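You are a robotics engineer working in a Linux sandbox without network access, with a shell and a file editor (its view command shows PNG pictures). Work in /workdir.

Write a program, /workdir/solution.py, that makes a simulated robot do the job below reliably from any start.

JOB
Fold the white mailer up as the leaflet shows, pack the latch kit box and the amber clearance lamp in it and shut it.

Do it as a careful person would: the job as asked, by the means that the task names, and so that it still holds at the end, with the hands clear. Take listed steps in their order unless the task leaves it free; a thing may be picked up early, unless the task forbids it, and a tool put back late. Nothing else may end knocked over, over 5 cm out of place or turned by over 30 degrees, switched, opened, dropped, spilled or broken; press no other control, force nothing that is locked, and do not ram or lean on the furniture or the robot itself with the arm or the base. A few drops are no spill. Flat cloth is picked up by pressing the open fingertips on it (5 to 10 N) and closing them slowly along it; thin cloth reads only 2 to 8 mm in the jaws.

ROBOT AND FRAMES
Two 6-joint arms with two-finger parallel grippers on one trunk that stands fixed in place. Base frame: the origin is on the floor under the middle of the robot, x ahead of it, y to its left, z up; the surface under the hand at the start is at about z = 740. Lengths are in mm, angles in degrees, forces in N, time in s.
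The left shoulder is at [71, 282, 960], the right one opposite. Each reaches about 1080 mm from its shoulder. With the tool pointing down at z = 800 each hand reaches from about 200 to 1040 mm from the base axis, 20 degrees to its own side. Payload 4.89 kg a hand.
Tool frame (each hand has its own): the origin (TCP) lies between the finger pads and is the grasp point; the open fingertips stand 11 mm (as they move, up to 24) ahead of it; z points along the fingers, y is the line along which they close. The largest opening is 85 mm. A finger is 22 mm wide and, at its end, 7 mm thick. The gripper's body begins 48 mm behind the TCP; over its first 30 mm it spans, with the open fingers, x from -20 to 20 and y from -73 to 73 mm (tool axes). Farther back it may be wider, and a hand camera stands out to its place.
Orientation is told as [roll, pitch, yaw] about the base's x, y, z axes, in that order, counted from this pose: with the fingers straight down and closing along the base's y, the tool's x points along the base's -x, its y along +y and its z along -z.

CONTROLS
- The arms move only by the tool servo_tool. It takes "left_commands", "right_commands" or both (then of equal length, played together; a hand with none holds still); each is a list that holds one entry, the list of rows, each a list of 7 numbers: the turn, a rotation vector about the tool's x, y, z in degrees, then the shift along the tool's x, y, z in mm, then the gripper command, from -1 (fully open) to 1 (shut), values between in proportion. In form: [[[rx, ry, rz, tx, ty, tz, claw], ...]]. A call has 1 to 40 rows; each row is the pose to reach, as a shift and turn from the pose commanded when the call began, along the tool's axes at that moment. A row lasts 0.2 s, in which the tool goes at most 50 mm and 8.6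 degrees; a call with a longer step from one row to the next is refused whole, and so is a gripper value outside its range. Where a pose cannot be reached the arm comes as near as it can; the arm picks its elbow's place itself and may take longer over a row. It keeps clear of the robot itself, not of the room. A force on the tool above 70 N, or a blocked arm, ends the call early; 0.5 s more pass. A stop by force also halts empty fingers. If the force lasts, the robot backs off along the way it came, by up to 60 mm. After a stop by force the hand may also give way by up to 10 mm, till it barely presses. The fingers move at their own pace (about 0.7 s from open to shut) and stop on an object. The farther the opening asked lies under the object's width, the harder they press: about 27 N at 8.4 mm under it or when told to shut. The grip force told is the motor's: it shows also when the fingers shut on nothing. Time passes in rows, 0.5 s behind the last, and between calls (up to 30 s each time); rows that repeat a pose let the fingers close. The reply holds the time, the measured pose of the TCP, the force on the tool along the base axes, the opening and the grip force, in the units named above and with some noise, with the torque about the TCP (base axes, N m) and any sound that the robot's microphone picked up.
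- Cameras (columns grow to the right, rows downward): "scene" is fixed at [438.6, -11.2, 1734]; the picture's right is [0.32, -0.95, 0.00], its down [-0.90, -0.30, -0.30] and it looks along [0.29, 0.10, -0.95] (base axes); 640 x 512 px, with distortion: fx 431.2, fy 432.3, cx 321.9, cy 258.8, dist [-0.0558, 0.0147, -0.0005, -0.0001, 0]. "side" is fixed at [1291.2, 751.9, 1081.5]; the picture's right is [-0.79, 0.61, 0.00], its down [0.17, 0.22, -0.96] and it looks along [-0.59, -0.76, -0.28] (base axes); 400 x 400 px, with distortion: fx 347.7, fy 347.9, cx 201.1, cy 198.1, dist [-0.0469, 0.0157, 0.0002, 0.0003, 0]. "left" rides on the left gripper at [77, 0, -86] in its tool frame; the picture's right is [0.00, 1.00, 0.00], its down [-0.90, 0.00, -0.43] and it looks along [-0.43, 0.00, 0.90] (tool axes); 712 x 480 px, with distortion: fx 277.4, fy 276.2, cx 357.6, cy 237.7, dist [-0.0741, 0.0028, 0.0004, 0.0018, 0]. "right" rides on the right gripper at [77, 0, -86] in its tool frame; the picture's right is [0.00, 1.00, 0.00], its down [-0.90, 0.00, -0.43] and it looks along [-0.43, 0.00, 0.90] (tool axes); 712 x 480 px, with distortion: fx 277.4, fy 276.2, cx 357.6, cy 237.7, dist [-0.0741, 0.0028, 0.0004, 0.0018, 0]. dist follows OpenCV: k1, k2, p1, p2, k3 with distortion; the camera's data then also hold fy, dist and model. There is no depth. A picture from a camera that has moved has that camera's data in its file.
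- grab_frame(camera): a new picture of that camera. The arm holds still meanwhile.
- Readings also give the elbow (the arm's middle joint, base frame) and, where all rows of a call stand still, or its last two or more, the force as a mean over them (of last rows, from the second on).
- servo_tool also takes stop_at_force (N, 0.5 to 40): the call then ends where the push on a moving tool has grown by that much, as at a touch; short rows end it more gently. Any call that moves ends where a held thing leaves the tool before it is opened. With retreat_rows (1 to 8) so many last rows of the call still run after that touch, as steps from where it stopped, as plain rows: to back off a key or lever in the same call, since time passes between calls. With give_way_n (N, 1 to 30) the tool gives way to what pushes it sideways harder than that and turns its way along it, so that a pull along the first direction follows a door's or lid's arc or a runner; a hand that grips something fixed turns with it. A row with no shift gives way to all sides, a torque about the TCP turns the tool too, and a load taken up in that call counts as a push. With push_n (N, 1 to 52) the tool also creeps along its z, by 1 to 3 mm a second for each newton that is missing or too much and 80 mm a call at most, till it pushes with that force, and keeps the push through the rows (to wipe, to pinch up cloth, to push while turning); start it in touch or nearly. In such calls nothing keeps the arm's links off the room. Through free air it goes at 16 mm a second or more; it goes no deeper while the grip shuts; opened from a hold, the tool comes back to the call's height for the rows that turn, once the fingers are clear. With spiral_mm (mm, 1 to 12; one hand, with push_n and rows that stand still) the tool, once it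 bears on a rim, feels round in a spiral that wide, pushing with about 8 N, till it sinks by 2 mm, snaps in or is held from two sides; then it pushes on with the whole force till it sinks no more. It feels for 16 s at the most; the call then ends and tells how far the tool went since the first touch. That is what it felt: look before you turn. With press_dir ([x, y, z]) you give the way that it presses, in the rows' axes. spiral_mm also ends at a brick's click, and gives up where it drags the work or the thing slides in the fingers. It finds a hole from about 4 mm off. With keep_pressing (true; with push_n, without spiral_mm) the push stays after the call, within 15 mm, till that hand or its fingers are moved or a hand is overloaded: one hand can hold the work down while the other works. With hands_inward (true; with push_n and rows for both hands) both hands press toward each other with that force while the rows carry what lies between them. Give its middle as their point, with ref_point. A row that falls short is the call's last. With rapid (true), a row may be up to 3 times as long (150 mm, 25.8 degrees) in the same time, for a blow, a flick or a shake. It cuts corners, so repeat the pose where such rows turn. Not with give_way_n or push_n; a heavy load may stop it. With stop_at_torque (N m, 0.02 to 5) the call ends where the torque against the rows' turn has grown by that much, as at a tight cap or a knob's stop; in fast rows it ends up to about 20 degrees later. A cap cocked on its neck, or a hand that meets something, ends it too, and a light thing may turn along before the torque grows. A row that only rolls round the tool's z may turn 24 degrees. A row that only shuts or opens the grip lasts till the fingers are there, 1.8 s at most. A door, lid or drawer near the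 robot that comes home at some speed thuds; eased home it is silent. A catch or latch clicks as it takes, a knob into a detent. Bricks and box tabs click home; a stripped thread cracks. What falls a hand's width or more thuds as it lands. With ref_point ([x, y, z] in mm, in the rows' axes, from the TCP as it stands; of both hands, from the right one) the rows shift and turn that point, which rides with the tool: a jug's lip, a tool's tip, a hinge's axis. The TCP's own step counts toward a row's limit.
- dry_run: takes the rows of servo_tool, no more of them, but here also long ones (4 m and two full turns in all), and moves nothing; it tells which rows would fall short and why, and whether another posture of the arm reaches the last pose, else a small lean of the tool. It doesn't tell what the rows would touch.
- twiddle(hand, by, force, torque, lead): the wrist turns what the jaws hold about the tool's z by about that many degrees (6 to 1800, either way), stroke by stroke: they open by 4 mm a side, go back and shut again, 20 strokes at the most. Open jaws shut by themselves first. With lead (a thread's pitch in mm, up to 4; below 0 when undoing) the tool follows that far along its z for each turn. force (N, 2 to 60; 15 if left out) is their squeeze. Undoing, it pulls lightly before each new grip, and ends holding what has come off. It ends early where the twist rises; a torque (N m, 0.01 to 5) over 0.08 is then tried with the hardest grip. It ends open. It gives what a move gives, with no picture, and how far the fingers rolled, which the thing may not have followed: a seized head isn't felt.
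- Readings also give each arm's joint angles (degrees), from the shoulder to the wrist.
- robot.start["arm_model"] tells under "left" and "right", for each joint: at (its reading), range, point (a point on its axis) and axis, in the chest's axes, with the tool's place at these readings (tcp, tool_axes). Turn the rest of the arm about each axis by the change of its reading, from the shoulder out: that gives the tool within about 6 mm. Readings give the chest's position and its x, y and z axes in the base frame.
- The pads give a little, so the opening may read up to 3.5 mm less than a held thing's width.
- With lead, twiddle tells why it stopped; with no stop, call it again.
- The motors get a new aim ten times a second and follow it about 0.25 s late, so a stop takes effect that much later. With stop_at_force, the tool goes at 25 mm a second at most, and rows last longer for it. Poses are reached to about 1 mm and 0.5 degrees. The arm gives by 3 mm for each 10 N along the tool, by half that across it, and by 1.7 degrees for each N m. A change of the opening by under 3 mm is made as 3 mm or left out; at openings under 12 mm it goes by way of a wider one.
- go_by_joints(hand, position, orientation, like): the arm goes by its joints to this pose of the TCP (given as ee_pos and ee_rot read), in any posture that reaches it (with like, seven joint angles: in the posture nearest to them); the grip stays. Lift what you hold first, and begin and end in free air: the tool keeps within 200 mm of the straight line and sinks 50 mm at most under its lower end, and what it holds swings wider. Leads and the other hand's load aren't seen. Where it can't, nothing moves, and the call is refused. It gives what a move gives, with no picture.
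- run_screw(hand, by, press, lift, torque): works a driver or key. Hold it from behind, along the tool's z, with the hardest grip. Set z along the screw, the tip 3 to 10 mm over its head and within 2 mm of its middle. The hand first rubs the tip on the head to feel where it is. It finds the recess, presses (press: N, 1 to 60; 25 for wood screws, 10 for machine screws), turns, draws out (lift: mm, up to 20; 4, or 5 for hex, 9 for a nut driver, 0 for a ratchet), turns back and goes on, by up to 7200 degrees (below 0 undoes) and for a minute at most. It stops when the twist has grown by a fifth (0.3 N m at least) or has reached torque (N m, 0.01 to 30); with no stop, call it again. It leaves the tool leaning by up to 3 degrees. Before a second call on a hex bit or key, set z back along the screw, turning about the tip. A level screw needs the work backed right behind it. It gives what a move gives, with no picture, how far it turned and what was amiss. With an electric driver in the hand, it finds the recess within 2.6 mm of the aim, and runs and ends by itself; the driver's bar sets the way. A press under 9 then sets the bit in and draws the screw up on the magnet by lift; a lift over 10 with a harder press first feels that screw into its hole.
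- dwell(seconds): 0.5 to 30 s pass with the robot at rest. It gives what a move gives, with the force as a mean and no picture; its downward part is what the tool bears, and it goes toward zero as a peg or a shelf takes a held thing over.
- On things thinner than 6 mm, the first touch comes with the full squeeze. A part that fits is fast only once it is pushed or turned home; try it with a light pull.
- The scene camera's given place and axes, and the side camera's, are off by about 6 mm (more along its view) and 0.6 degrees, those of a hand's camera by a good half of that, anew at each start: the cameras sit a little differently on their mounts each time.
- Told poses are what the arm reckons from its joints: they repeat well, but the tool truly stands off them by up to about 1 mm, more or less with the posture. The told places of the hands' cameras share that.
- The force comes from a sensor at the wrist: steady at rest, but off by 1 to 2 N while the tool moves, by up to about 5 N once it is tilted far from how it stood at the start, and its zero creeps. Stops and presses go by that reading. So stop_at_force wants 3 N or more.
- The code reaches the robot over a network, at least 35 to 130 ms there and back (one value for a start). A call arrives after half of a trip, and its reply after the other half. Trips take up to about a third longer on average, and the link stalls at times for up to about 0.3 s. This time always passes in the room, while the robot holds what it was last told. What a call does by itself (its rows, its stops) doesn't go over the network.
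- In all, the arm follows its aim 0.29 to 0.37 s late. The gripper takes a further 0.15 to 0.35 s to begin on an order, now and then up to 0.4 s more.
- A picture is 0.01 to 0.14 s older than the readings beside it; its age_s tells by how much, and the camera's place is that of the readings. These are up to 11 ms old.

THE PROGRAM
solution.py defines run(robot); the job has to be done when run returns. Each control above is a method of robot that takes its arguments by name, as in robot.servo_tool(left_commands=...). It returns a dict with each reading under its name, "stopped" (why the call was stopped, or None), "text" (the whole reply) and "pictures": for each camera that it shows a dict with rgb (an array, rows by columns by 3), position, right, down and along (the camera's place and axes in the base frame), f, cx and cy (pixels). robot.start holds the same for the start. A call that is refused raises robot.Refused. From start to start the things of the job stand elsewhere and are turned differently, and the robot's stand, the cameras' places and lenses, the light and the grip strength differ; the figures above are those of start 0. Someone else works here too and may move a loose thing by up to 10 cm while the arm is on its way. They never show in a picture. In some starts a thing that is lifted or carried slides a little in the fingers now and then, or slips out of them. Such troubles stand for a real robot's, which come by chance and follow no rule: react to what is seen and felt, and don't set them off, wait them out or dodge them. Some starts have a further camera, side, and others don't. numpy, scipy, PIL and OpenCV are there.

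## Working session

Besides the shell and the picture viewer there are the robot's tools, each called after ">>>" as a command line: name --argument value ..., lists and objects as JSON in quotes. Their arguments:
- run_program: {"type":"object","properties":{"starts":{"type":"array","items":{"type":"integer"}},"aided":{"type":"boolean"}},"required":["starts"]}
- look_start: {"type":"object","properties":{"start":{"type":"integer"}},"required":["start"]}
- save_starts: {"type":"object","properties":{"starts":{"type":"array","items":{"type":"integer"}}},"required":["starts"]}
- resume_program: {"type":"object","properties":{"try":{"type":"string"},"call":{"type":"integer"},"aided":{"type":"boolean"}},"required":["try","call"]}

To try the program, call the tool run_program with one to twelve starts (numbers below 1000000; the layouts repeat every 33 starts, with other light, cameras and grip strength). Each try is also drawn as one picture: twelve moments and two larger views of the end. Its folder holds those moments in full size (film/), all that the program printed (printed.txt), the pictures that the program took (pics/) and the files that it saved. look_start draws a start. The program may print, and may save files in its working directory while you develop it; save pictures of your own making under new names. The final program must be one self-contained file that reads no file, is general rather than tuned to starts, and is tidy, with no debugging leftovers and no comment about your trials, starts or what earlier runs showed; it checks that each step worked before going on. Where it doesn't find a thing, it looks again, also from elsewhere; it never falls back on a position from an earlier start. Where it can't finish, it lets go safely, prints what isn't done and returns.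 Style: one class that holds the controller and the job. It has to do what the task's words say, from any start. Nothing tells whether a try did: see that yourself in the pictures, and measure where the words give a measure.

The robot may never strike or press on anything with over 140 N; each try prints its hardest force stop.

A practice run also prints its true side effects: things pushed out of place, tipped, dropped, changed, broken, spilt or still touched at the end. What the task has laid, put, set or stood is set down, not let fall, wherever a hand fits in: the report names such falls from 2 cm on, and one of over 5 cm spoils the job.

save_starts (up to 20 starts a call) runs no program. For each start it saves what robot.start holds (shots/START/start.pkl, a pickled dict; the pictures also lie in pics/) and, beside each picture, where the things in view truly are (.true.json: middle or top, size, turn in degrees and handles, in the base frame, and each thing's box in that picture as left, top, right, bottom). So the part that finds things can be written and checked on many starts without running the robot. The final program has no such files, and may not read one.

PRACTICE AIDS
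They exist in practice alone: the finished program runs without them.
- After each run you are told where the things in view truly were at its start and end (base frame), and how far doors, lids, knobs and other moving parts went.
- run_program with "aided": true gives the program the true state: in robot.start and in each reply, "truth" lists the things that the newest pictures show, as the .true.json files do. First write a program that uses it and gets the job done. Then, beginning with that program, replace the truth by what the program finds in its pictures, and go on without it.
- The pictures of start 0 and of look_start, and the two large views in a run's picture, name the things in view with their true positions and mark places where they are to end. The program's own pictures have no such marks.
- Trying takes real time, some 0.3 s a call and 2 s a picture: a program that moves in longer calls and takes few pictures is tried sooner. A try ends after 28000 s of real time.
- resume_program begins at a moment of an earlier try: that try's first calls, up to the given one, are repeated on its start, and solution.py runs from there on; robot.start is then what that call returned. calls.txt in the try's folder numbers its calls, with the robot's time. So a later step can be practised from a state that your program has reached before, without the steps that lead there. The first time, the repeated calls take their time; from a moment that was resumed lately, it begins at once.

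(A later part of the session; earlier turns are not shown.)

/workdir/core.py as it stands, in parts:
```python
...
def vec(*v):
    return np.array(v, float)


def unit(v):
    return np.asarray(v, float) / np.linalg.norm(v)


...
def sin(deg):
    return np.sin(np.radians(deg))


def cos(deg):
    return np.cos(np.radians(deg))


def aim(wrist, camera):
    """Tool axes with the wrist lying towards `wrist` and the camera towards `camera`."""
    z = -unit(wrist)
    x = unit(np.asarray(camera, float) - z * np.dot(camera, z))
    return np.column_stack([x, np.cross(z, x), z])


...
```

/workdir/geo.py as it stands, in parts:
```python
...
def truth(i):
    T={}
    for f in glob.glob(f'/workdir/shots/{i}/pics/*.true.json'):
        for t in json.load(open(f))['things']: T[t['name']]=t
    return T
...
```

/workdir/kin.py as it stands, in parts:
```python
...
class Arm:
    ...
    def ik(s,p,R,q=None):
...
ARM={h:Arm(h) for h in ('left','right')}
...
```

View /workdir/v/a.png

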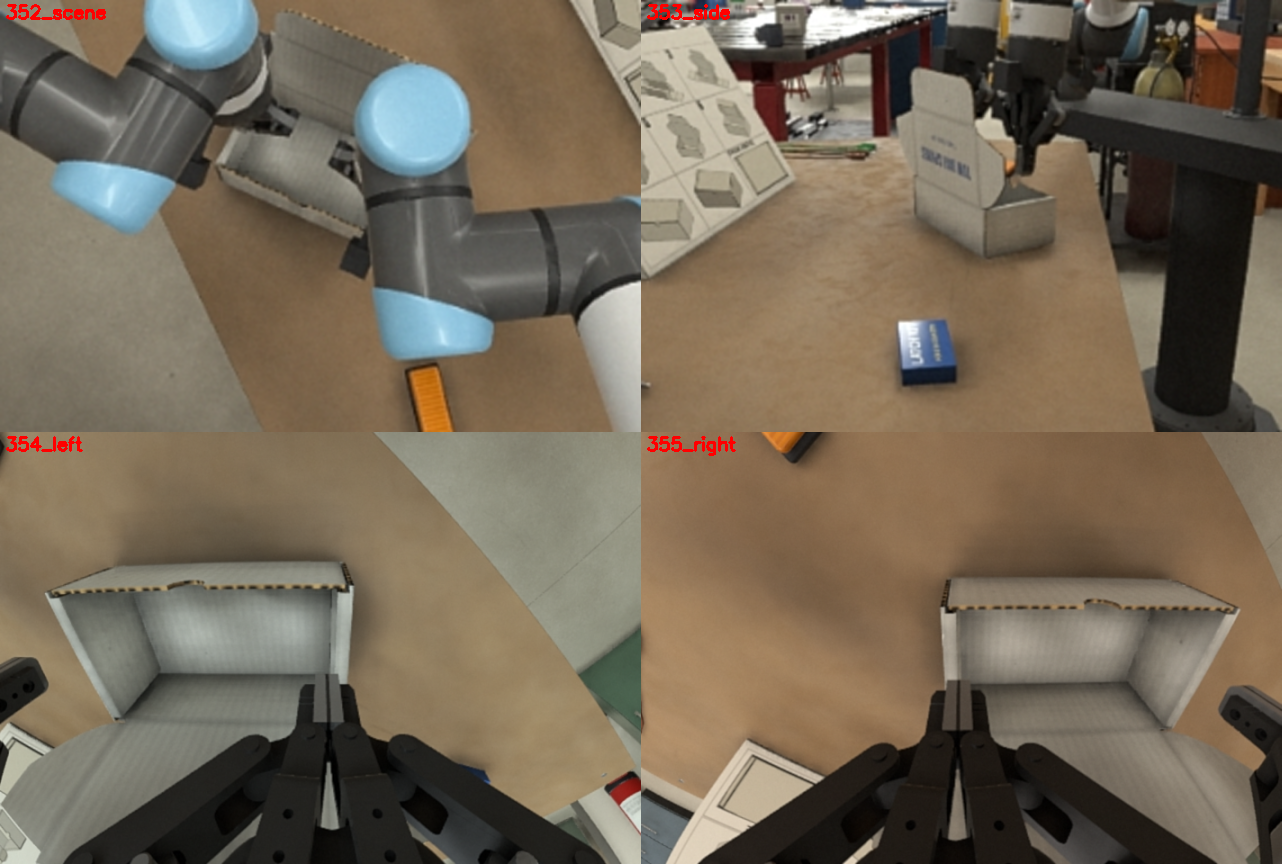

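```bash
cd /workdir && cat > reach.py <<'EOF'
from core import *
from geo import truth
from kin import ARM
def ok(h,p,R):
    q,e=ARM[h].ik(p,R); return e<1 and q[2]>10,q
for i in range(33):
    T=truth(i); k=T['latch kit box']; c=vec(*k['centre'][:2],744); u=vec(cos(k['yaw']),sin(k['yaw']),0)
    out=unit((c-vec(60,420,0))*(1,1,0)); u=u if u@out<0 else -u
    best=None
    for roll in (0,5,10,15,20,25,30):
        for pitch in (0,15,25,35,45):
            n=np.cross(Z,u); n=n if n@out<0 else -n
            w=(Z*cos(pitch)+u*sin(pitch))*cos(roll)+n*sin(roll); R=aim(w,u)
            g,q=ok('left',c+u*8-R[:,2]*20,R)
            if g: best=(roll,pitch,int(q[2])); break
        if best: break
    l=T.get('amber clearance lamp'); m=T['white mailer']
    print(i,c[:2],'r',int(np.linalg.norm((c-vec(60,420,0))[:2])),'off radial',int(np.degrees(np.arccos(-u@out))),best,'| lamp',l and (l['centre'][:2],l['yaw']),'| m',m['centre'][:2],m['yaw'])
print(k,l)
EOF
python3 reach.py
```

```text
0 [972. 298.] r 920 off radial 66 (0, 0, 16) | lamp ([506.0, -120.0], -150.0) | m [728.0, 112.0] -115.0
1 [954. 309.] r 900 off radial 42 (0, 0, 31) | lamp ([488.0, -145.0], -152.0) | m [785.0, 111.0] -161.0
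2 [983. 348.] r 925 off radial 74 (0, 15, 24) | lamp ([561.0, -103.0], -145.0) | m [745.0, 240.0] -131.0
3 [957. 312.] r 903 off radial 44 (0, 0, 30) | lamp ([496.0, -129.0], -150.0) | m [728.0, 81.0] -146.0
4 [953. 398.] r 893 off radial 70 (0, 0, 33) | lamp ([521.0, -38.0], -151.0) | m [736.0, 211.0] -135.0
5 [987. 317.] r 932 off radial 47 (0, 15, 37) | lamp ([558.0, -171.0], -153.0) | m [750.0, 62.0] -152.0
6 [1086.  353.] r 1028 off radial 39 (0, 45, 20) | lamp ([609.0, -19.0], -142.0) | m [778.0, 186.0] -161.0
7 [979. 327.] r 923 off radial 45 (0, 0, 15) | lamp ([540.0, -88.0], -98.0) | m [740.0, 164.0] -124.0
8 [968. 330.] r 912 off radial 76 (0, 0, 22) | lamp ([487.0, -147.0], -128.0) | m [747.0, 109.0] -170.0
9 [977. 331.] r 921 off radial 70 (0, 0, 15) | lamp ([537.0, -142.0], -135.0) | m [738.0, 49.0] -154.0
10 [1018.  298.] r 965 off radial 39 (0, 15, 23) | lamp ([487.0, -140.0], -141.0) | m [760.0, 108.0] -175.0
11 [1018.  354.] r 960 off radial 31 (0, 15, 29) | lamp ([510.0, -43.0], -125.0) | m [743.0, 230.0] -121.0
12 [985. 411.] r 925 off radial 35 (0, 0, 15) | lamp ([537.0, -71.0], -135.0) | m [772.0, 226.0] -150.0
13 [948. 314.] r 894 off radial 22 (0, 0, 35) | lamp ([497.0, -133.0], -115.0) | m [732.0, 116.0] -142.0
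14 [1010.  292.] r 958 off radial 40 (0, 15, 26) | lamp ([524.0, -128.0], -134.0) | m [686.0, 39.0] -169.0
15 [980. 306.] r 927 off radial 32 (0, 0, 13) | lamp ([518.0, -124.0], -149.0) | m [687.0, 87.0] -149.0
16 [1002.  395.] r 942 off radial 33 (0, 15, 38) | lamp ([539.0, -81.0], -133.0) | m [748.0, 136.0] -156.0
17 [996. 307.] r 942 off radial 56 (0, 15, 26) | lamp ([526.0, -97.0], -139.0) | m [779.0, 101.0] -128.0
18 [980. 383.] r 920 off radial 80 (0, 0, 14) | lamp ([537.0, -71.0], -135.0) | m [733.0, 120.0] -138.0
19 [1010.  289.] r 958 off radial 60 (0, 25, 23) | lamp ([548.0, -160.0], -149.0) | m [763.0, 84.0] -136.0
20 [967. 336.] r 910 off radial 57 (0, 0, 25) | lamp ([505.0, -126.0], -148.0) | m [734.0, 103.0] 171.0
21 [989. 316.] r 934 off radial 71 (0, 15, 20) | lamp ([538.0, -92.0], -157.0) | m [761.0, 198.0] -116.0
22 [1063.  346.] r 1005 off radial 63 (10, 25, 10) | lamp ([589.0, -37.0], -138.0) | m [793.0, 167.0] -145.0
23 [1011.  291.] r 959 off radial 18 (0, 15, 34) | lamp ([512.0, -115.0], -169.0) | m [720.0, 123.0] 179.0
24 [1020.  395.] r 960 off radial 27 (0, 15, 31) | lamp ([533.0, -29.0], -141.0) | m [776.0, 228.0] -137.0
25 [999. 272.] r 950 off radial 81 (5, 15, 13) | lamp ([516.0, -120.0], -147.0) | m [760.0, 211.0] -138.0
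26 [1024.  371.] r 965 off radial 54 (0, 25, 26) | lamp ([504.0, -62.0], -133.0) | m [722.0, 247.0] -140.0
27 [951. 308.] r 898 off radial 14 (0, 0, 34) | lamp ([523.0, -105.0], -136.0) | m [737.0, 161.0] -163.0
28 [1004.  306.] r 950 off radial 34 (0, 15, 33) | lamp ([530.0, -93.0], -147.0) | m [755.0, 202.0] -123.0
29 [1018.  436.] r 958 off radial 38 (0, 15, 28) | lamp ([517.0, 9.0], -130.0) | m [711.0, 226.0] -122.0
30 [1088.  366.] r 1029 off radial 16 (0, 35, 30) | lamp ([590.0, -59.0], -127.0) | m [808.0, 211.0] -170.0
31 [968. 301.] r 915 off radial 34 (0, 0, 23) | lamp ([507.0, -128.0], -153.0) | m [706.0, 163.0] -117.0
32 [988. 311.] r 934 off radial 65 (0, 15, 25) | lamp ([503.0, -124.0], -121.0) | m [727.0, 160.0] -120.0
{'name': 'latch kit box', 'centre': [988.0, 311.0, 749.0], 'size': [85.0, 48.0, 18.0], 'yaw': -121.0, 'tilt': 0, 'foot_top_z': [740.0, 758.0], 'box': [278, 370, 330, 406]} {'name': 'amber clearance lamp', 'centre': [503.0, -124.0, 749.0], 'size': [90.0, 36.0, 18.0], 'yaw': -121.0, 'tilt': 0, 'foot_top_z': [740.0, 758.0], 'box': [-45, 97, 13, 164]}
```

```bash
cd /workdir && ls && cat core.py
```

```text
__pycache__
base.py
chk.py
core.py
exp.py
fake.py
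geo.py
job.py
kin.py
mk.py
mk.sh
model.py
mont.py
ov.py
paths.py
pics
reach.py
runs
shots
solution.py
start0
v
import numpy as np
import cv2, pickle, re
from scipy.spatial.transform import Rotation as Rot
np.set_printoptions(precision=1, suppress=True, linewidth=200)

HANDS = ('left', 'right')
HAND = {-1: 'left', 1: 'right'}
DOWN = np.diag([-1., 1., -1.])
X, Y, Z = np.eye(3)


def vec(*v):
    return np.array(v, float)


def unit(v):
    return np.asarray(v, float) / np.linalg.norm(v)


def rot(axis, deg):
    return Rot.from_rotvec(unit(axis) * np.radians(deg)).as_matrix()


def sin(deg):
    return np.sin(np.radians(deg))


def cos(deg):
    return np.cos(np.radians(deg))


def aim(wrist, camera):
    """Tool axes with the wrist lying towards `wrist` and the camera towards `camera`."""
    z = -unit(wrist)
    x = unit(np.asarray(camera, float) - z * np.dot(camera, z))
    return np.column_stack([x, np.cross(z, x), z])


def ahead(gap):
    """How far the fingertips stand ahead of the TCP at this opening."""
    return np.sqrt(57.5 ** 2 - (gap / 2 - 5.5) ** 2) - 33.2


def mirror(side, tip, R):
    """A pose on the right side of the mailer, carried over to the given side."""
    S = np.diag([side, 1., 1.])
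    return S @ np.asarray(tip, float), S @ R @ np.diag([1., side, 1.])


class Base:
    def __init__(self, robot):
        self.robot = robot
        self.last = robot.start
        self.cmd = {h: self.measured(h) for h in HANDS}
        self.gap = {h: min(85., self.last[h + '_finger_gap']) for h in HANDS}
        self.origin, self.axes = vec(0, 0, 740), np.eye(3)
        self.states = {}
        if STATE: self.__dict__.update(pickle.loads(STATE))
        if not hasattr(self, 'sent'): self.sent = dict(self.cmd)

    def measured(self, hand):
        R = Rot.from_euler('xyz', self.last[hand + '_ee_rot'], degrees=True).as_matrix()
        return np.array(self.last[hand + '_ee_pos'], float), R @ DOWN

    def local(self, hand, pose=None):
        """Fingertip and tool axes in the mailer's frame, as commanded unless a pose is given."""
        p, R = pose or self.cmd[hand]
        return self.axes.T @ (p + R[:, 2] * ahead(self.gap[hand]) - self.origin), self.axes.T @ R

    def tip(self, hand):
        return self.local(hand, self.measured(hand))[0]

    def force(self, hand):
        return self.axes.T @ np.array(self.last[hand + '_force'], float)

    def play(self, paths, step=40., turn=7., hold=0, **options):
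        """Runs the hands through equally long lists of (fingertip, axes, opening), in the mailer's frame."""
        now = {h: self.local(h) + (self.gap[h],) for h in paths}
        rows = {h: [] for h in paths}
        for targets in zip(*paths.values()):
            legs, n = {}, 1
            for h, target in zip(paths, targets):
                p, R, gap = (old if new is None else new for old, new in zip(now[h], (*target, None, None)))
                p0, R0, gap0 = now[h]
                swing = Rot.from_matrix(R0.T @ R).as_rotvec()
                angle = np.linalg.norm(swing)
                n = max(n, np.linalg.norm(p - p0) / step, (np.linalg.norm(p - p0) + 25 * angle) / 45, np.degrees(angle) / turn)
                legs[h] = p0, p - p0, R0, swing, gap0, gap - gap0
                now[h] = np.asarray(p, float), R, gap
            n = int(np.ceil(n - 1e-6))
            for h, (p0, shift, R0, swing, gap0, change) in legs.items():
                for k in np.arange(1, n + 1) / n:
                    R = self.axes @ R0 @ Rot.from_rotvec(swing * k).as_matrix()
                    gap = gap0 + change * k
                    rows[h].append((self.origin + self.axes @ (p0 + shift * k) - R[:, 2] * ahead(gap), R, gap))
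        for h in rows:
            rows[h] += rows[h][-1:] * hold
        first, total = 0, max(map(len, rows.values()))
        for h in set(HANDS) - set(rows):
            rows[h] = [(*self.cmd[h], self.gap[h])] * total
        while first < total:
            part = {h: rows[h][first:first + 40] for h in HANDS}
            commands = {}
            for h in HANDS:
                p0, R0 = self.sent[h]
                if h in paths or p0 is not self.cmd[h][0]:
                    commands[h + '_commands'] = [[
                        [*Rot.from_matrix(R0.T @ R).as_rotvec(degrees=True).tolist(), *(R0.T @ (p - p0)).tolist(),
                         float(np.clip(1 - gap / 42.5, -1, 1))] for p, R, gap in part[h]]]
            self.last = self.robot.servo_tool(**commands, **options)
            self.note()
            stop = self.last['stopped']
            row = re.search(r'row (\d+)', stop or '')
            done = int(row[1]) if row else min(40, total - first)
            for h in HANDS:
                p, R, self.gap[h] = part[h][done - 1]
                self.sent[h] = self.measured(h) if stop else (p, R)
                if h in paths:
                    self.cmd[h] = self.sent[h]
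            first += done
            if stop or 'reach' in self.last['text']:
                print('!!', stop, [l for l in self.last['text'].split('\n') if 'reach' in l])
                if stop and 'left the tool' in stop:
                    off = [max(np.linalg.norm(part[h][k][0] - self.sent[h][0]) for h in paths) for k in range(done)]
                    first += int(np.argmin(np.round(off)[::-1]) + 1) * -1
                    continue
                if not options: raise SystemError('stopped')
                break

    def note(self):
        for l in self.last['text'].split('\n'):
            if any(w in l.lower() for w in ('sound', 'click', 'thud', 'heard', 'microphone')): print('  **', l)

    def move(self, hand, *path, **options):
        self.play({hand: list(path)}, **options)

    def go(self, hand, tip=None, R=None, gap=None, **options):
        self.move(hand, (tip, R, gap), **options)

    def shift(self, hand, by, **options):
        self.go(hand, self.local(hand)[0] + by, **options)

    def press(self, hand, newtons, way=-Z, first=2., feel=2., limit=16.):
        """Leans on what lies just ahead with about this force; gives the force reached."""
        self.shift(hand, 0 * way, hold=2)
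        zero, push, depth, gone = self.force(hand), 0., first, 0.
        while push < 0.85 * newtons and gone < limit:
            self.shift(hand, way * depth, step=1.5, hold=2)
            push, gone = (zero - self.force(hand)) @ way, gone + depth
            depth = feel if push < 3 else np.clip((newtons - push) / 4.5, 0.7, 5.)
        return push

    # ---- development only
    def pic(self, cam):
        r = self.robot.grab_frame(camera=cam)
        self.truth = {t['name'].replace('white mailer ', ''): t for t in r.get('truth', [])}
        return r['pictures'][cam]

    def _ang(self, *cams, tag=''):
        T = {}
        for cam in cams or ('scene',):
            self.pic(cam); T.update(self.truth)
        self.truth = T
        m = T.get('white mailer')
        short = lambda n: ''.join(w[0] for w in n.split()[:-1]).upper() + n.split()[-1]
        print('  ', tag, ' '.join(f"{short(n)}={t['now']:.0f}" for n, t in sorted(T.items()) if abs(t.get('now', 0)) > 1),
              m and (self.axes.T @ (np.array(m['centre']) - self.origin), m['yaw'], m['tilt']))

    def _rep(self, tag, *hands):
        self.states[self.robot._n - 1 + OFFSET] = pickle.dumps({k: v for k, v in self.__dict__.items() if k not in ('robot', 'last', 'states', 'truth')})
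        pickle.dump(self.states, open('state.pkl', 'wb'))
        print(tag, *[f"{h[0]} {self.tip(h)} F{self.force(h)} g{self.last[h + '_finger_gap']:.1f}" for h in hands or HANDS], f"#{self.robot._n - 1 + OFFSET}")

    def _now(self, *a, **k): pass

    def set_frame(self, x, y, yaw):
        self.origin, self.axes = vec(x, y, 740), rot(Z, yaw)

    def true_frame(self, *cams):
        T = {}
        for cam in cams or ('scene',):
            self.pic(cam); T.update(self.truth)
        A, B = [(0, 0)], [T['white mailer']['centre'][:2]] if 'white mailer' in T else []
        if not B: A = []
        flat = lambda n: n in T and abs(T[n]['now']) < 2
        piv = {'front wall': (0, -53.9), 'back wall': (0, 53.9), 'left outer wall': (-93.4, 0), 'right outer wall': (93.4, 0)}
        for sd, k in (('left', -1), ('right', 1)):
            if flat(sd + ' outer wall'): piv[sd + ' wall top'] = (k * 156.3, 0); piv[sd + ' inner wall'] = (k * 163.2, 0)
            if flat('front wall'): piv[sd + ' front ear'] = (k * 89.8, -86.2)
            if flat('back wall'):
                piv[sd + ' back ear'] = (k * 89.8, 86.3); piv['lid'] = (0, 116.9)
                if flat('lid'): piv[sd + ' lid wing'] = (k * 81.7, 168.1); piv['tuck flap'] = (0, 221.4)
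        for n, p in piv.items():
            if n in T: A.append(p); B.append(T[n]['pivot'][:2])
        A, B = np.array(A) @ [1, 1j], np.array(B) @ [1, 1j]
        r = np.sum((B - B.mean()) * np.conj(A - A.mean())); r /= abs(r); c = B.mean() - r * A.mean()
        self.set_frame(c.real, c.imag, np.degrees(np.angle(r)))
        print('   frame', self.origin[:2], f'{np.degrees(np.angle(r)):.1f}', len(A))
```

```bash
cd /workdir && cat paths.py && cat job.py && cat exp.py && cat mk.py
```

```text
# The mailer's frame: origin on the bench under the middle of its floor, x to its right, y towards its lid.
HALF_CARD = 1.4
PAD = np.array([(x, y, z) for x in (-11, 11) for y, z in ((-6.5, 0), (6.5, 0), (-12.5, -6.5), (12.5, -6.5))])


def lean(tilt, heading):
    """The way from fingertips to wrist: `tilt` from upright, towards `heading` (0 right, 90 back)."""
    return vec(sin(tilt) * cos(heading), sin(tilt) * sin(heading), cos(tilt))


def against(point, normal, R, pad=PAD):
    """Fingertip position at which the pad touches the face of a panel whose middle plane holds `point`."""
    return point + normal * (HALF_CARD + np.max(-(pad @ R.T) @ normal))


def hinged(pivot, out, angle, radius):
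    """Point at `radius` on a panel that lay flat towards `out` and is raised by `angle`, and its outer normal."""
    return pivot + radius * (cos(angle) * out + sin(angle) * Z), sin(angle) * out - cos(angle) * Z


def span(first, last, step):
    return np.linspace(first, last, int(np.ceil(abs(last - first) / step)) + 1)


def back_wall_pose(angle, inward=0.):
    """The right hand behind the right wing, or `inward` on its way to the back wall, which is raised by `angle`."""
    R = aim(lean(np.interp(inward, (0, 0.6), (60, 10)), 0), Z)
    radius = np.interp(inward, (0.4, 1), (np.interp(angle, (50, 110), (128, 108)), 48))
    point, normal = hinged(vec(np.interp(inward, (0, 0.5), (108, 50)), 54, HALF_CARD), Y, angle, radius)
    return against(point, normal, R), R


def front_wall_pose(angle):
    R = aim(lean(np.interp(angle, (80, 137), (50, 10)), -90), X)
    point, normal = hinged(vec(-50, -54, HALF_CARD), -Y, angle, np.interp(angle, (60, 125, 160), (46, 52, 44)))
    tip = against(point, normal, R)
    return vec(*tip[:2], max(tip[2], 7.)), R


def ear_pose(end, angle):
    """A right ear, of the upright front (-1) or back (1) wall, turned in by `angle`. It is pushed low, lest the wall give."""
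    if end > 0:
        R = rot(X, np.interp(angle, (20, 45, 110), (-8, 0, 32))) @ aim(lean(np.interp(angle, (20, 60, 125), (50, 54, 20)), 0), -Y)
    else:
        R = rot(X, np.interp(angle, (40, 90), (15, 7))) @ aim(lean(18, 0), -Y)
    height = np.interp(angle, (45, 90), (13, 26))
    point = vec(90, 54 * end, height) + np.interp(angle, (45, 90), (41, 36)) * (cos(angle) * X - sin(angle) * end * Y)
    return against(point, sin(angle) * X + cos(angle) * end * Y, R), R


def nudge_pose(end, angle):
    """Behind the right end of the front (-1) or back (1) wall."""
    R = rot(X, -15 * end) @ aim(lean(55 if end > 0 else 18, 0), -Y)
    point, normal = hinged(vec(68, 54 * end, HALF_CARD), end * Y, angle, 42)
    return against(point, normal, R), R


def side_axes(tilt):
    return rot(X, 5) @ aim(lean(tilt, 0), -Y)


def inner_wall_pose(outer, bend):
    """Under the right inner wall, which is bent up by `bend`, with the outer wall raised by `outer`."""
    root, _ = hinged(vec(93.4, -20, HALF_CARD), X, outer, 69.8)
    tip = against(*hinged(root, X, outer + bend, 40), side_axes(50))
    return vec(*tip[:2], max(tip[2], 8.)), side_axes(50)


def outer_wall_pose(angle):
    R = side_axes(np.interp(angle, (60, 90), (56, 45)))
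    return against(*hinged(vec(93.4, -20, HALF_CARD), X, angle, 54), R), R


def wall_top_pose(angle):
    """Just beyond the narrow top of the upright right wall, which is turned in by `angle`."""
    R = side_axes(np.interp(angle, (0, 60), (30, 0)))
    root, _ = hinged(vec(93.4, -20, 64.4), X, 90 + angle, 6.9)
    point, normal = hinged(root, X, 112 + angle, np.interp(angle, (0, 60), (4, 9)))
    return against(point, normal, R) - 2 * normal, R


def straddle_pose(inner, outer, height):
    """The fingers' inner faces at these x, on either side of the right wall."""
    return vec((inner + outer) / 2, -20, height), side_axes(0), outer - inner


class Job(Base):
    def low(self, R, gap=0.):
        """How far the lowest corner of the pads lies under the fingertips' middle."""
        return -np.min(((PAD + np.sign(PAD) * (0, gap / 2, 0)) @ R.T)[:, 2])

    def hold_down(self, hand, spot, R, newtons=25., gap=0.):
        tip = vec(*spot[:2], 2 * HALF_CARD + self.low(R, gap))
        self.move(hand, (tip + 30 * Z, R, gap), (tip + Z,))
        return self.press(hand, newtons, first=3.)

    def break_crease(self, hand, edge, out, radius, camera, angle=48., newtons=10.):
        """Leans a finger on a flat panel's free edge and takes the edge up with it."""
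        for attempt in range(3):
            start = vec(*edge, 0) + out * 12
            self.move(hand, (start + 30 * Z, aim(Z, camera), 0), (start + Z,))
            self.press(hand, 3, feel=1.)
            bench = self.tip(hand)[2]
            self.go(hand, start + Z * (bench - 0.3))
            push = self.press(hand, newtons, -out, first=5., feel=1.5)
            found = self.tip(hand) @ out - 6.5
            print('   edge', hand, round(push, 1), round(found - vec(*edge, 0) @ out, 1), round(bench, 1))
            if push > 7:
                break
            self.shift(hand, 10 * Z)
        first = self.local(hand)[0]
        angles = np.r_[np.degrees(vec(1.5, 3, 5, 8) / radius), span(np.degrees(11 / radius), angle, 300 / radius)]
        self.move(hand, *[(first - out * (radius * (1 - cos(a)) + min(0.15 * a, 1.2 + 0.03 * a)) + Z * radius * sin(a),)
                          for a in angles], hold=2)
        return found

    def raise_back_wall(self):
        self._now('back 1', 'base front back rfe lfe rout lout rtop ltop rin lin')
        HR = aim(lean(35, 0), Z)
        self.play({'right': [(vec(40, 88, 80), HR, 0)], 'left': [(vec(0, -130, 80), aim(Z, -X), 0)]})
        self.hold_down('right', (40, 88), HR)
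        self.break_crease('left', (-35, -117.5), -Y, 171, -X, 56)
        self.shift('left', Z * 0, hold=10)
        HB = aim(lean(48, -90), -X)
        self.move('left', (self.local('left')[0] - Y * 25 - Z * 8,), (vec(-35, -105, 100),), (vec(-35, -135, 70),),
                  (vec(0, -130, 130),), (vec(0, -38, 75), HB))
        self.move('right', (self.local('right')[0] + Z * 20,), (vec(100, 88, 68),))
        self.move('left', *[(vec(0, 57 - 101 * cos(a), 7.7 + 101 * sin(a)),) for a in span(30, 1, 5)])
        self.press('left', 25, first=3)
        self.locate()
        self._now('back 2', 'back lid rwing lwing rbe lbe flap')
        tip, R = back_wall_pose(20)
        self.move('right', (vec(175, 100, 100), R), (vec(175, tip[1], 60),), (vec(175, tip[1], 14),), (vec(*tip[:2], 14),))
        path = [back_wall_pose(a) for a in span(20, 130, 6)] + [back_wall_pose(130 + 8 * k, k) for k in span(0.1, 1, 0.1)]
        path += [back_wall_pose(a, 1) for a in span(142, 166, 4)]
        self.move('right', *path, hold=2)
        self._rep('over')
        self.robot.dwell(seconds=8)
        self.move('right', *path[:8:-1])
        self.shift('right', X * 60)
        self._ang('scene', 'side')
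        self._rep('free')

    def break_front_wall(self):
        self._now('front 1', '', back=90, lid=-3, lbe=-14, rbe=-14)
        H3 = aim(lean(45, 180), Z)
        self.move('left', (self.local('left')[0] + Z * 20,), (vec(-25, -70, 50), aim(lean(20, 225), -Y)), (vec(-45, -50, 45), H3))
        self.hold_down('left', (-45, -16), H3, 35)
        self.locate()
        self._now('front 2', 'front')
        self.move('right', (vec(175, -130, 100), aim(Z, X)), (vec(-23, -130, 60),))
        self.break_crease('right', (-23, -117.5), -Y, 63, X, 56, 12)
        self._rep('arc')

    def hold_flap(self, side):
        """Two spread fingertips on a flat side flap keep the mailer from turning."""
        self.hold_down(HAND[side], *mirror(side, (185, 0, 0), aim(lean(28, 0), Z)), 30, 66)

    def raise_front_wall(self):
        self.shift('right', -Y * 45)
        self._ang('scene')
        self._now('front 3', '', front=28)
        self.move('left', (self.local('left')[0] + Z * 25,), (vec(-185, -25, 40),))
        self.hold_flap(-1)
        self.locate()
        self._rep('held')
        self._now('front 4', 'front lfe rfe')
        tip, R = front_wall_pose(20)
        self.move('right', (vec(-50, -145, 30), R), (vec(-50, -140, 7),))
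        self.move('right', *[front_wall_pose(a) for a in span(15, 160, 8)], hold=2)
        self._rep('over')
        self._ang('scene', 'side')
        self.robot.dwell(seconds=8)
        self.move('right', *[front_wall_pose(a) for a in span(160, 65, 10)])
        self._now('front 5', '', front=90, lfe=-14, rfe=-14)
        self.move('right', (vec(-50, -110, 100),), (vec(150, -110, 120), aim(Z, -Y)))
        self._ang('scene', 'side')
        self.locate()
        self._rep('free')

    def fold_ears(self, side):
        hand = HAND[side]
        for end in (1, -1):
            self._now('ear', 'lr'[side > 0] + 'fb'[end > 0] + 'e')
            path = [mirror(side, *ear_pose(end, a)) for a in span(-30, 155, 10)]
            tip, R = path[0]
            if end > 0:
                self.move(hand, (vec(200 * side, 0, 120),), (vec(200 * side, tip[1] + 20, 100), R), (tip + vec(60 * side, 20, 10),), (tip + 20 * Y,))
            else:
                self.move(hand, (vec(170 * side, -60, 100), R), (tip + vec(0, -20, 80),), (tip - 20 * Y,))
            self.move(hand, *path, hold=2)
            self._rep('ear', hand)
            self._ang('scene', 'side')
            self.robot.dwell(seconds=8)
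            self.move(hand, *path[:9:-1])
            self._now('ear out', '', **{'lr'[side > 0] + 'fb'[end > 0] + 'e': 88})
            self.shift(hand, vec(25 * side, 0, 10) if end > 0 else vec(10 * side, 0, 70))
            self._ang('scene', 'side')
            self._rep('free')

    def locate(self):
        self.true_frame('scene', 'side')

    def square_walls(self, side):
        hand = HAND[side]
        for end in (-1, 1):
            self._now('nudge', 'front' if end < 0 else 'back')
            path = [mirror(side, *nudge_pose(end, a)) for a in span(62, 96, 8)]
            tip, R = path[0]
            if end > 0:
                self.move(hand, (vec(200 * side, -60, 110),), (vec(200 * side, tip[1], 100), R), (vec(160 * side, tip[1], 50),))
            else:
                self.move(hand, (vec(120 * side, tip[1], 100), R), (tip + 50 * Z,))
            self.move(hand, *path, hold=3)
            self._rep('nudge', hand)
            self._ang('scene')
            self.move(hand, *path[::-1], (vec(160 * side, tip[1], 50) if end > 0 else tip + 60 * Z,))
        self._ang('scene', 'side')

    def break_side(self, side):
        hand = HAND[side]
        self._now('side 1', 'rin lin')
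        self.move(hand, (vec(240 * side, 20, 80), aim(Z, -Y)))
        self.break_crease(hand, (225 * side, 0), X * side, 65, -Y, 52, 9)
        self._rep('arc', hand)
        self._ang('scene', 'side')
        self.shift(hand, X * side * 45)
        self._ang('scene', 'side')
        self._rep('broken')

    def raise_side(self, side):
        hand = HAND[side]
        self._now('side 2', 'rin lin rout lout rtop ltop')
        path = [inner_wall_pose(0, 10), inner_wall_pose(0, 25), inner_wall_pose(12, 30)] + [outer_wall_pose(a) for a in span(40, 91, 7)]
        path = [mirror(side, *pose) for pose in path]
        tip, R = path[0]
        self.move(hand, (vec(250 * side, tip[1], 40), R), (vec(245 * side, *tip[1:]),))
        self.move(hand, *path, step=12, hold=2)
        self._rep('outer', hand)
        self._ang('scene')
        for part in (span(0, 30, 10), span(30, 65, 10)):
            self.move(hand, *[mirror(side, *wall_top_pose(a)) for a in part], hold=2)
            self._rep(f'top {part[-1]}', hand)
            self._ang('scene', 'side')

    def roll_side(self, side):
        hand = HAND[side]
        pose = lambda *k: mirror(side, *straddle_pose(*k)[:2]) + (k[1] - k[0],)
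        self.move(hand, pose(72, 72, 71), pose(46, 108, 71), hold=3)
        self._ang('scene', 'side')
        self.move(hand, *[pose(*k) for k in ((46, 106, 62), (46, 102, 56), (50, 97, 46), (60, 96, 36), (69, 96, 26))], step=5, hold=2)
        self._rep('down', hand)
        self._ang('scene', 'side')
        self.move(hand, pose(79, 95.5, 29), pose(90, 90, 32), step=1, hold=4)
        self._rep('shut', hand)
        self._ang('scene')
        self.move(hand, pose(90, 90, 28), pose(78, 102, 28), hold=2)
        self.move(hand, pose(78, 102, 80), pose(86, 86, 80), hold=2)
        self._ang('scene')
        self.move(hand, pose(86, 86, 69))
        self.press(hand, 26)
        self._rep('home', hand)
        self._ang('scene', 'side')

    def hold_floor(self, side):
        """One fingertip on the floor and one on the flat side flap, astride the ears."""
        self._now('hold floor', 'rout lout')
        hand, (tip, R) = HAND[side], mirror(side, vec(90, -18, 90), side_axes(0))
        self.move(hand, (tip, R, 70))
        self.hold_down(hand, tip, R, 30, 70)

    def let_go(self, hand, height=100):
        self.go(hand, vec(*self.local(hand)[0][:2], height))


def run(robot):
    s = Job(robot)
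    s.press('left', 8)
    s.let_go('right'); s.go('right', gap=0); s.break_side(1); s.locate(); s.raise_side(1); s.roll_side(1)
    for h in HANDS: s.let_go(h)
    s._ang('scene', 'side', 'left', 'right'); s._rep('end')
import sys,glob,pickle,py_compile,os
os.chdir('/workdir')
st,off=None,0
if len(sys.argv)>2:
    off=int(sys.argv[2]); f=glob.glob(f'runs/{int(sys.argv[1]):03d}_*/state.pkl')
    st=pickle.load(open(f[0],'rb'))[off] if f else None
src=''.join(open(f).read() for f in ('core.py','paths.py','see.py','job.py','exp.py') if os.path.exists(f))
open('solution.py','w').write(src+f'\nSTATE={st!r}\nOFFSET={off}\n'); py_compile.compile('solution.py',doraise=True)
```

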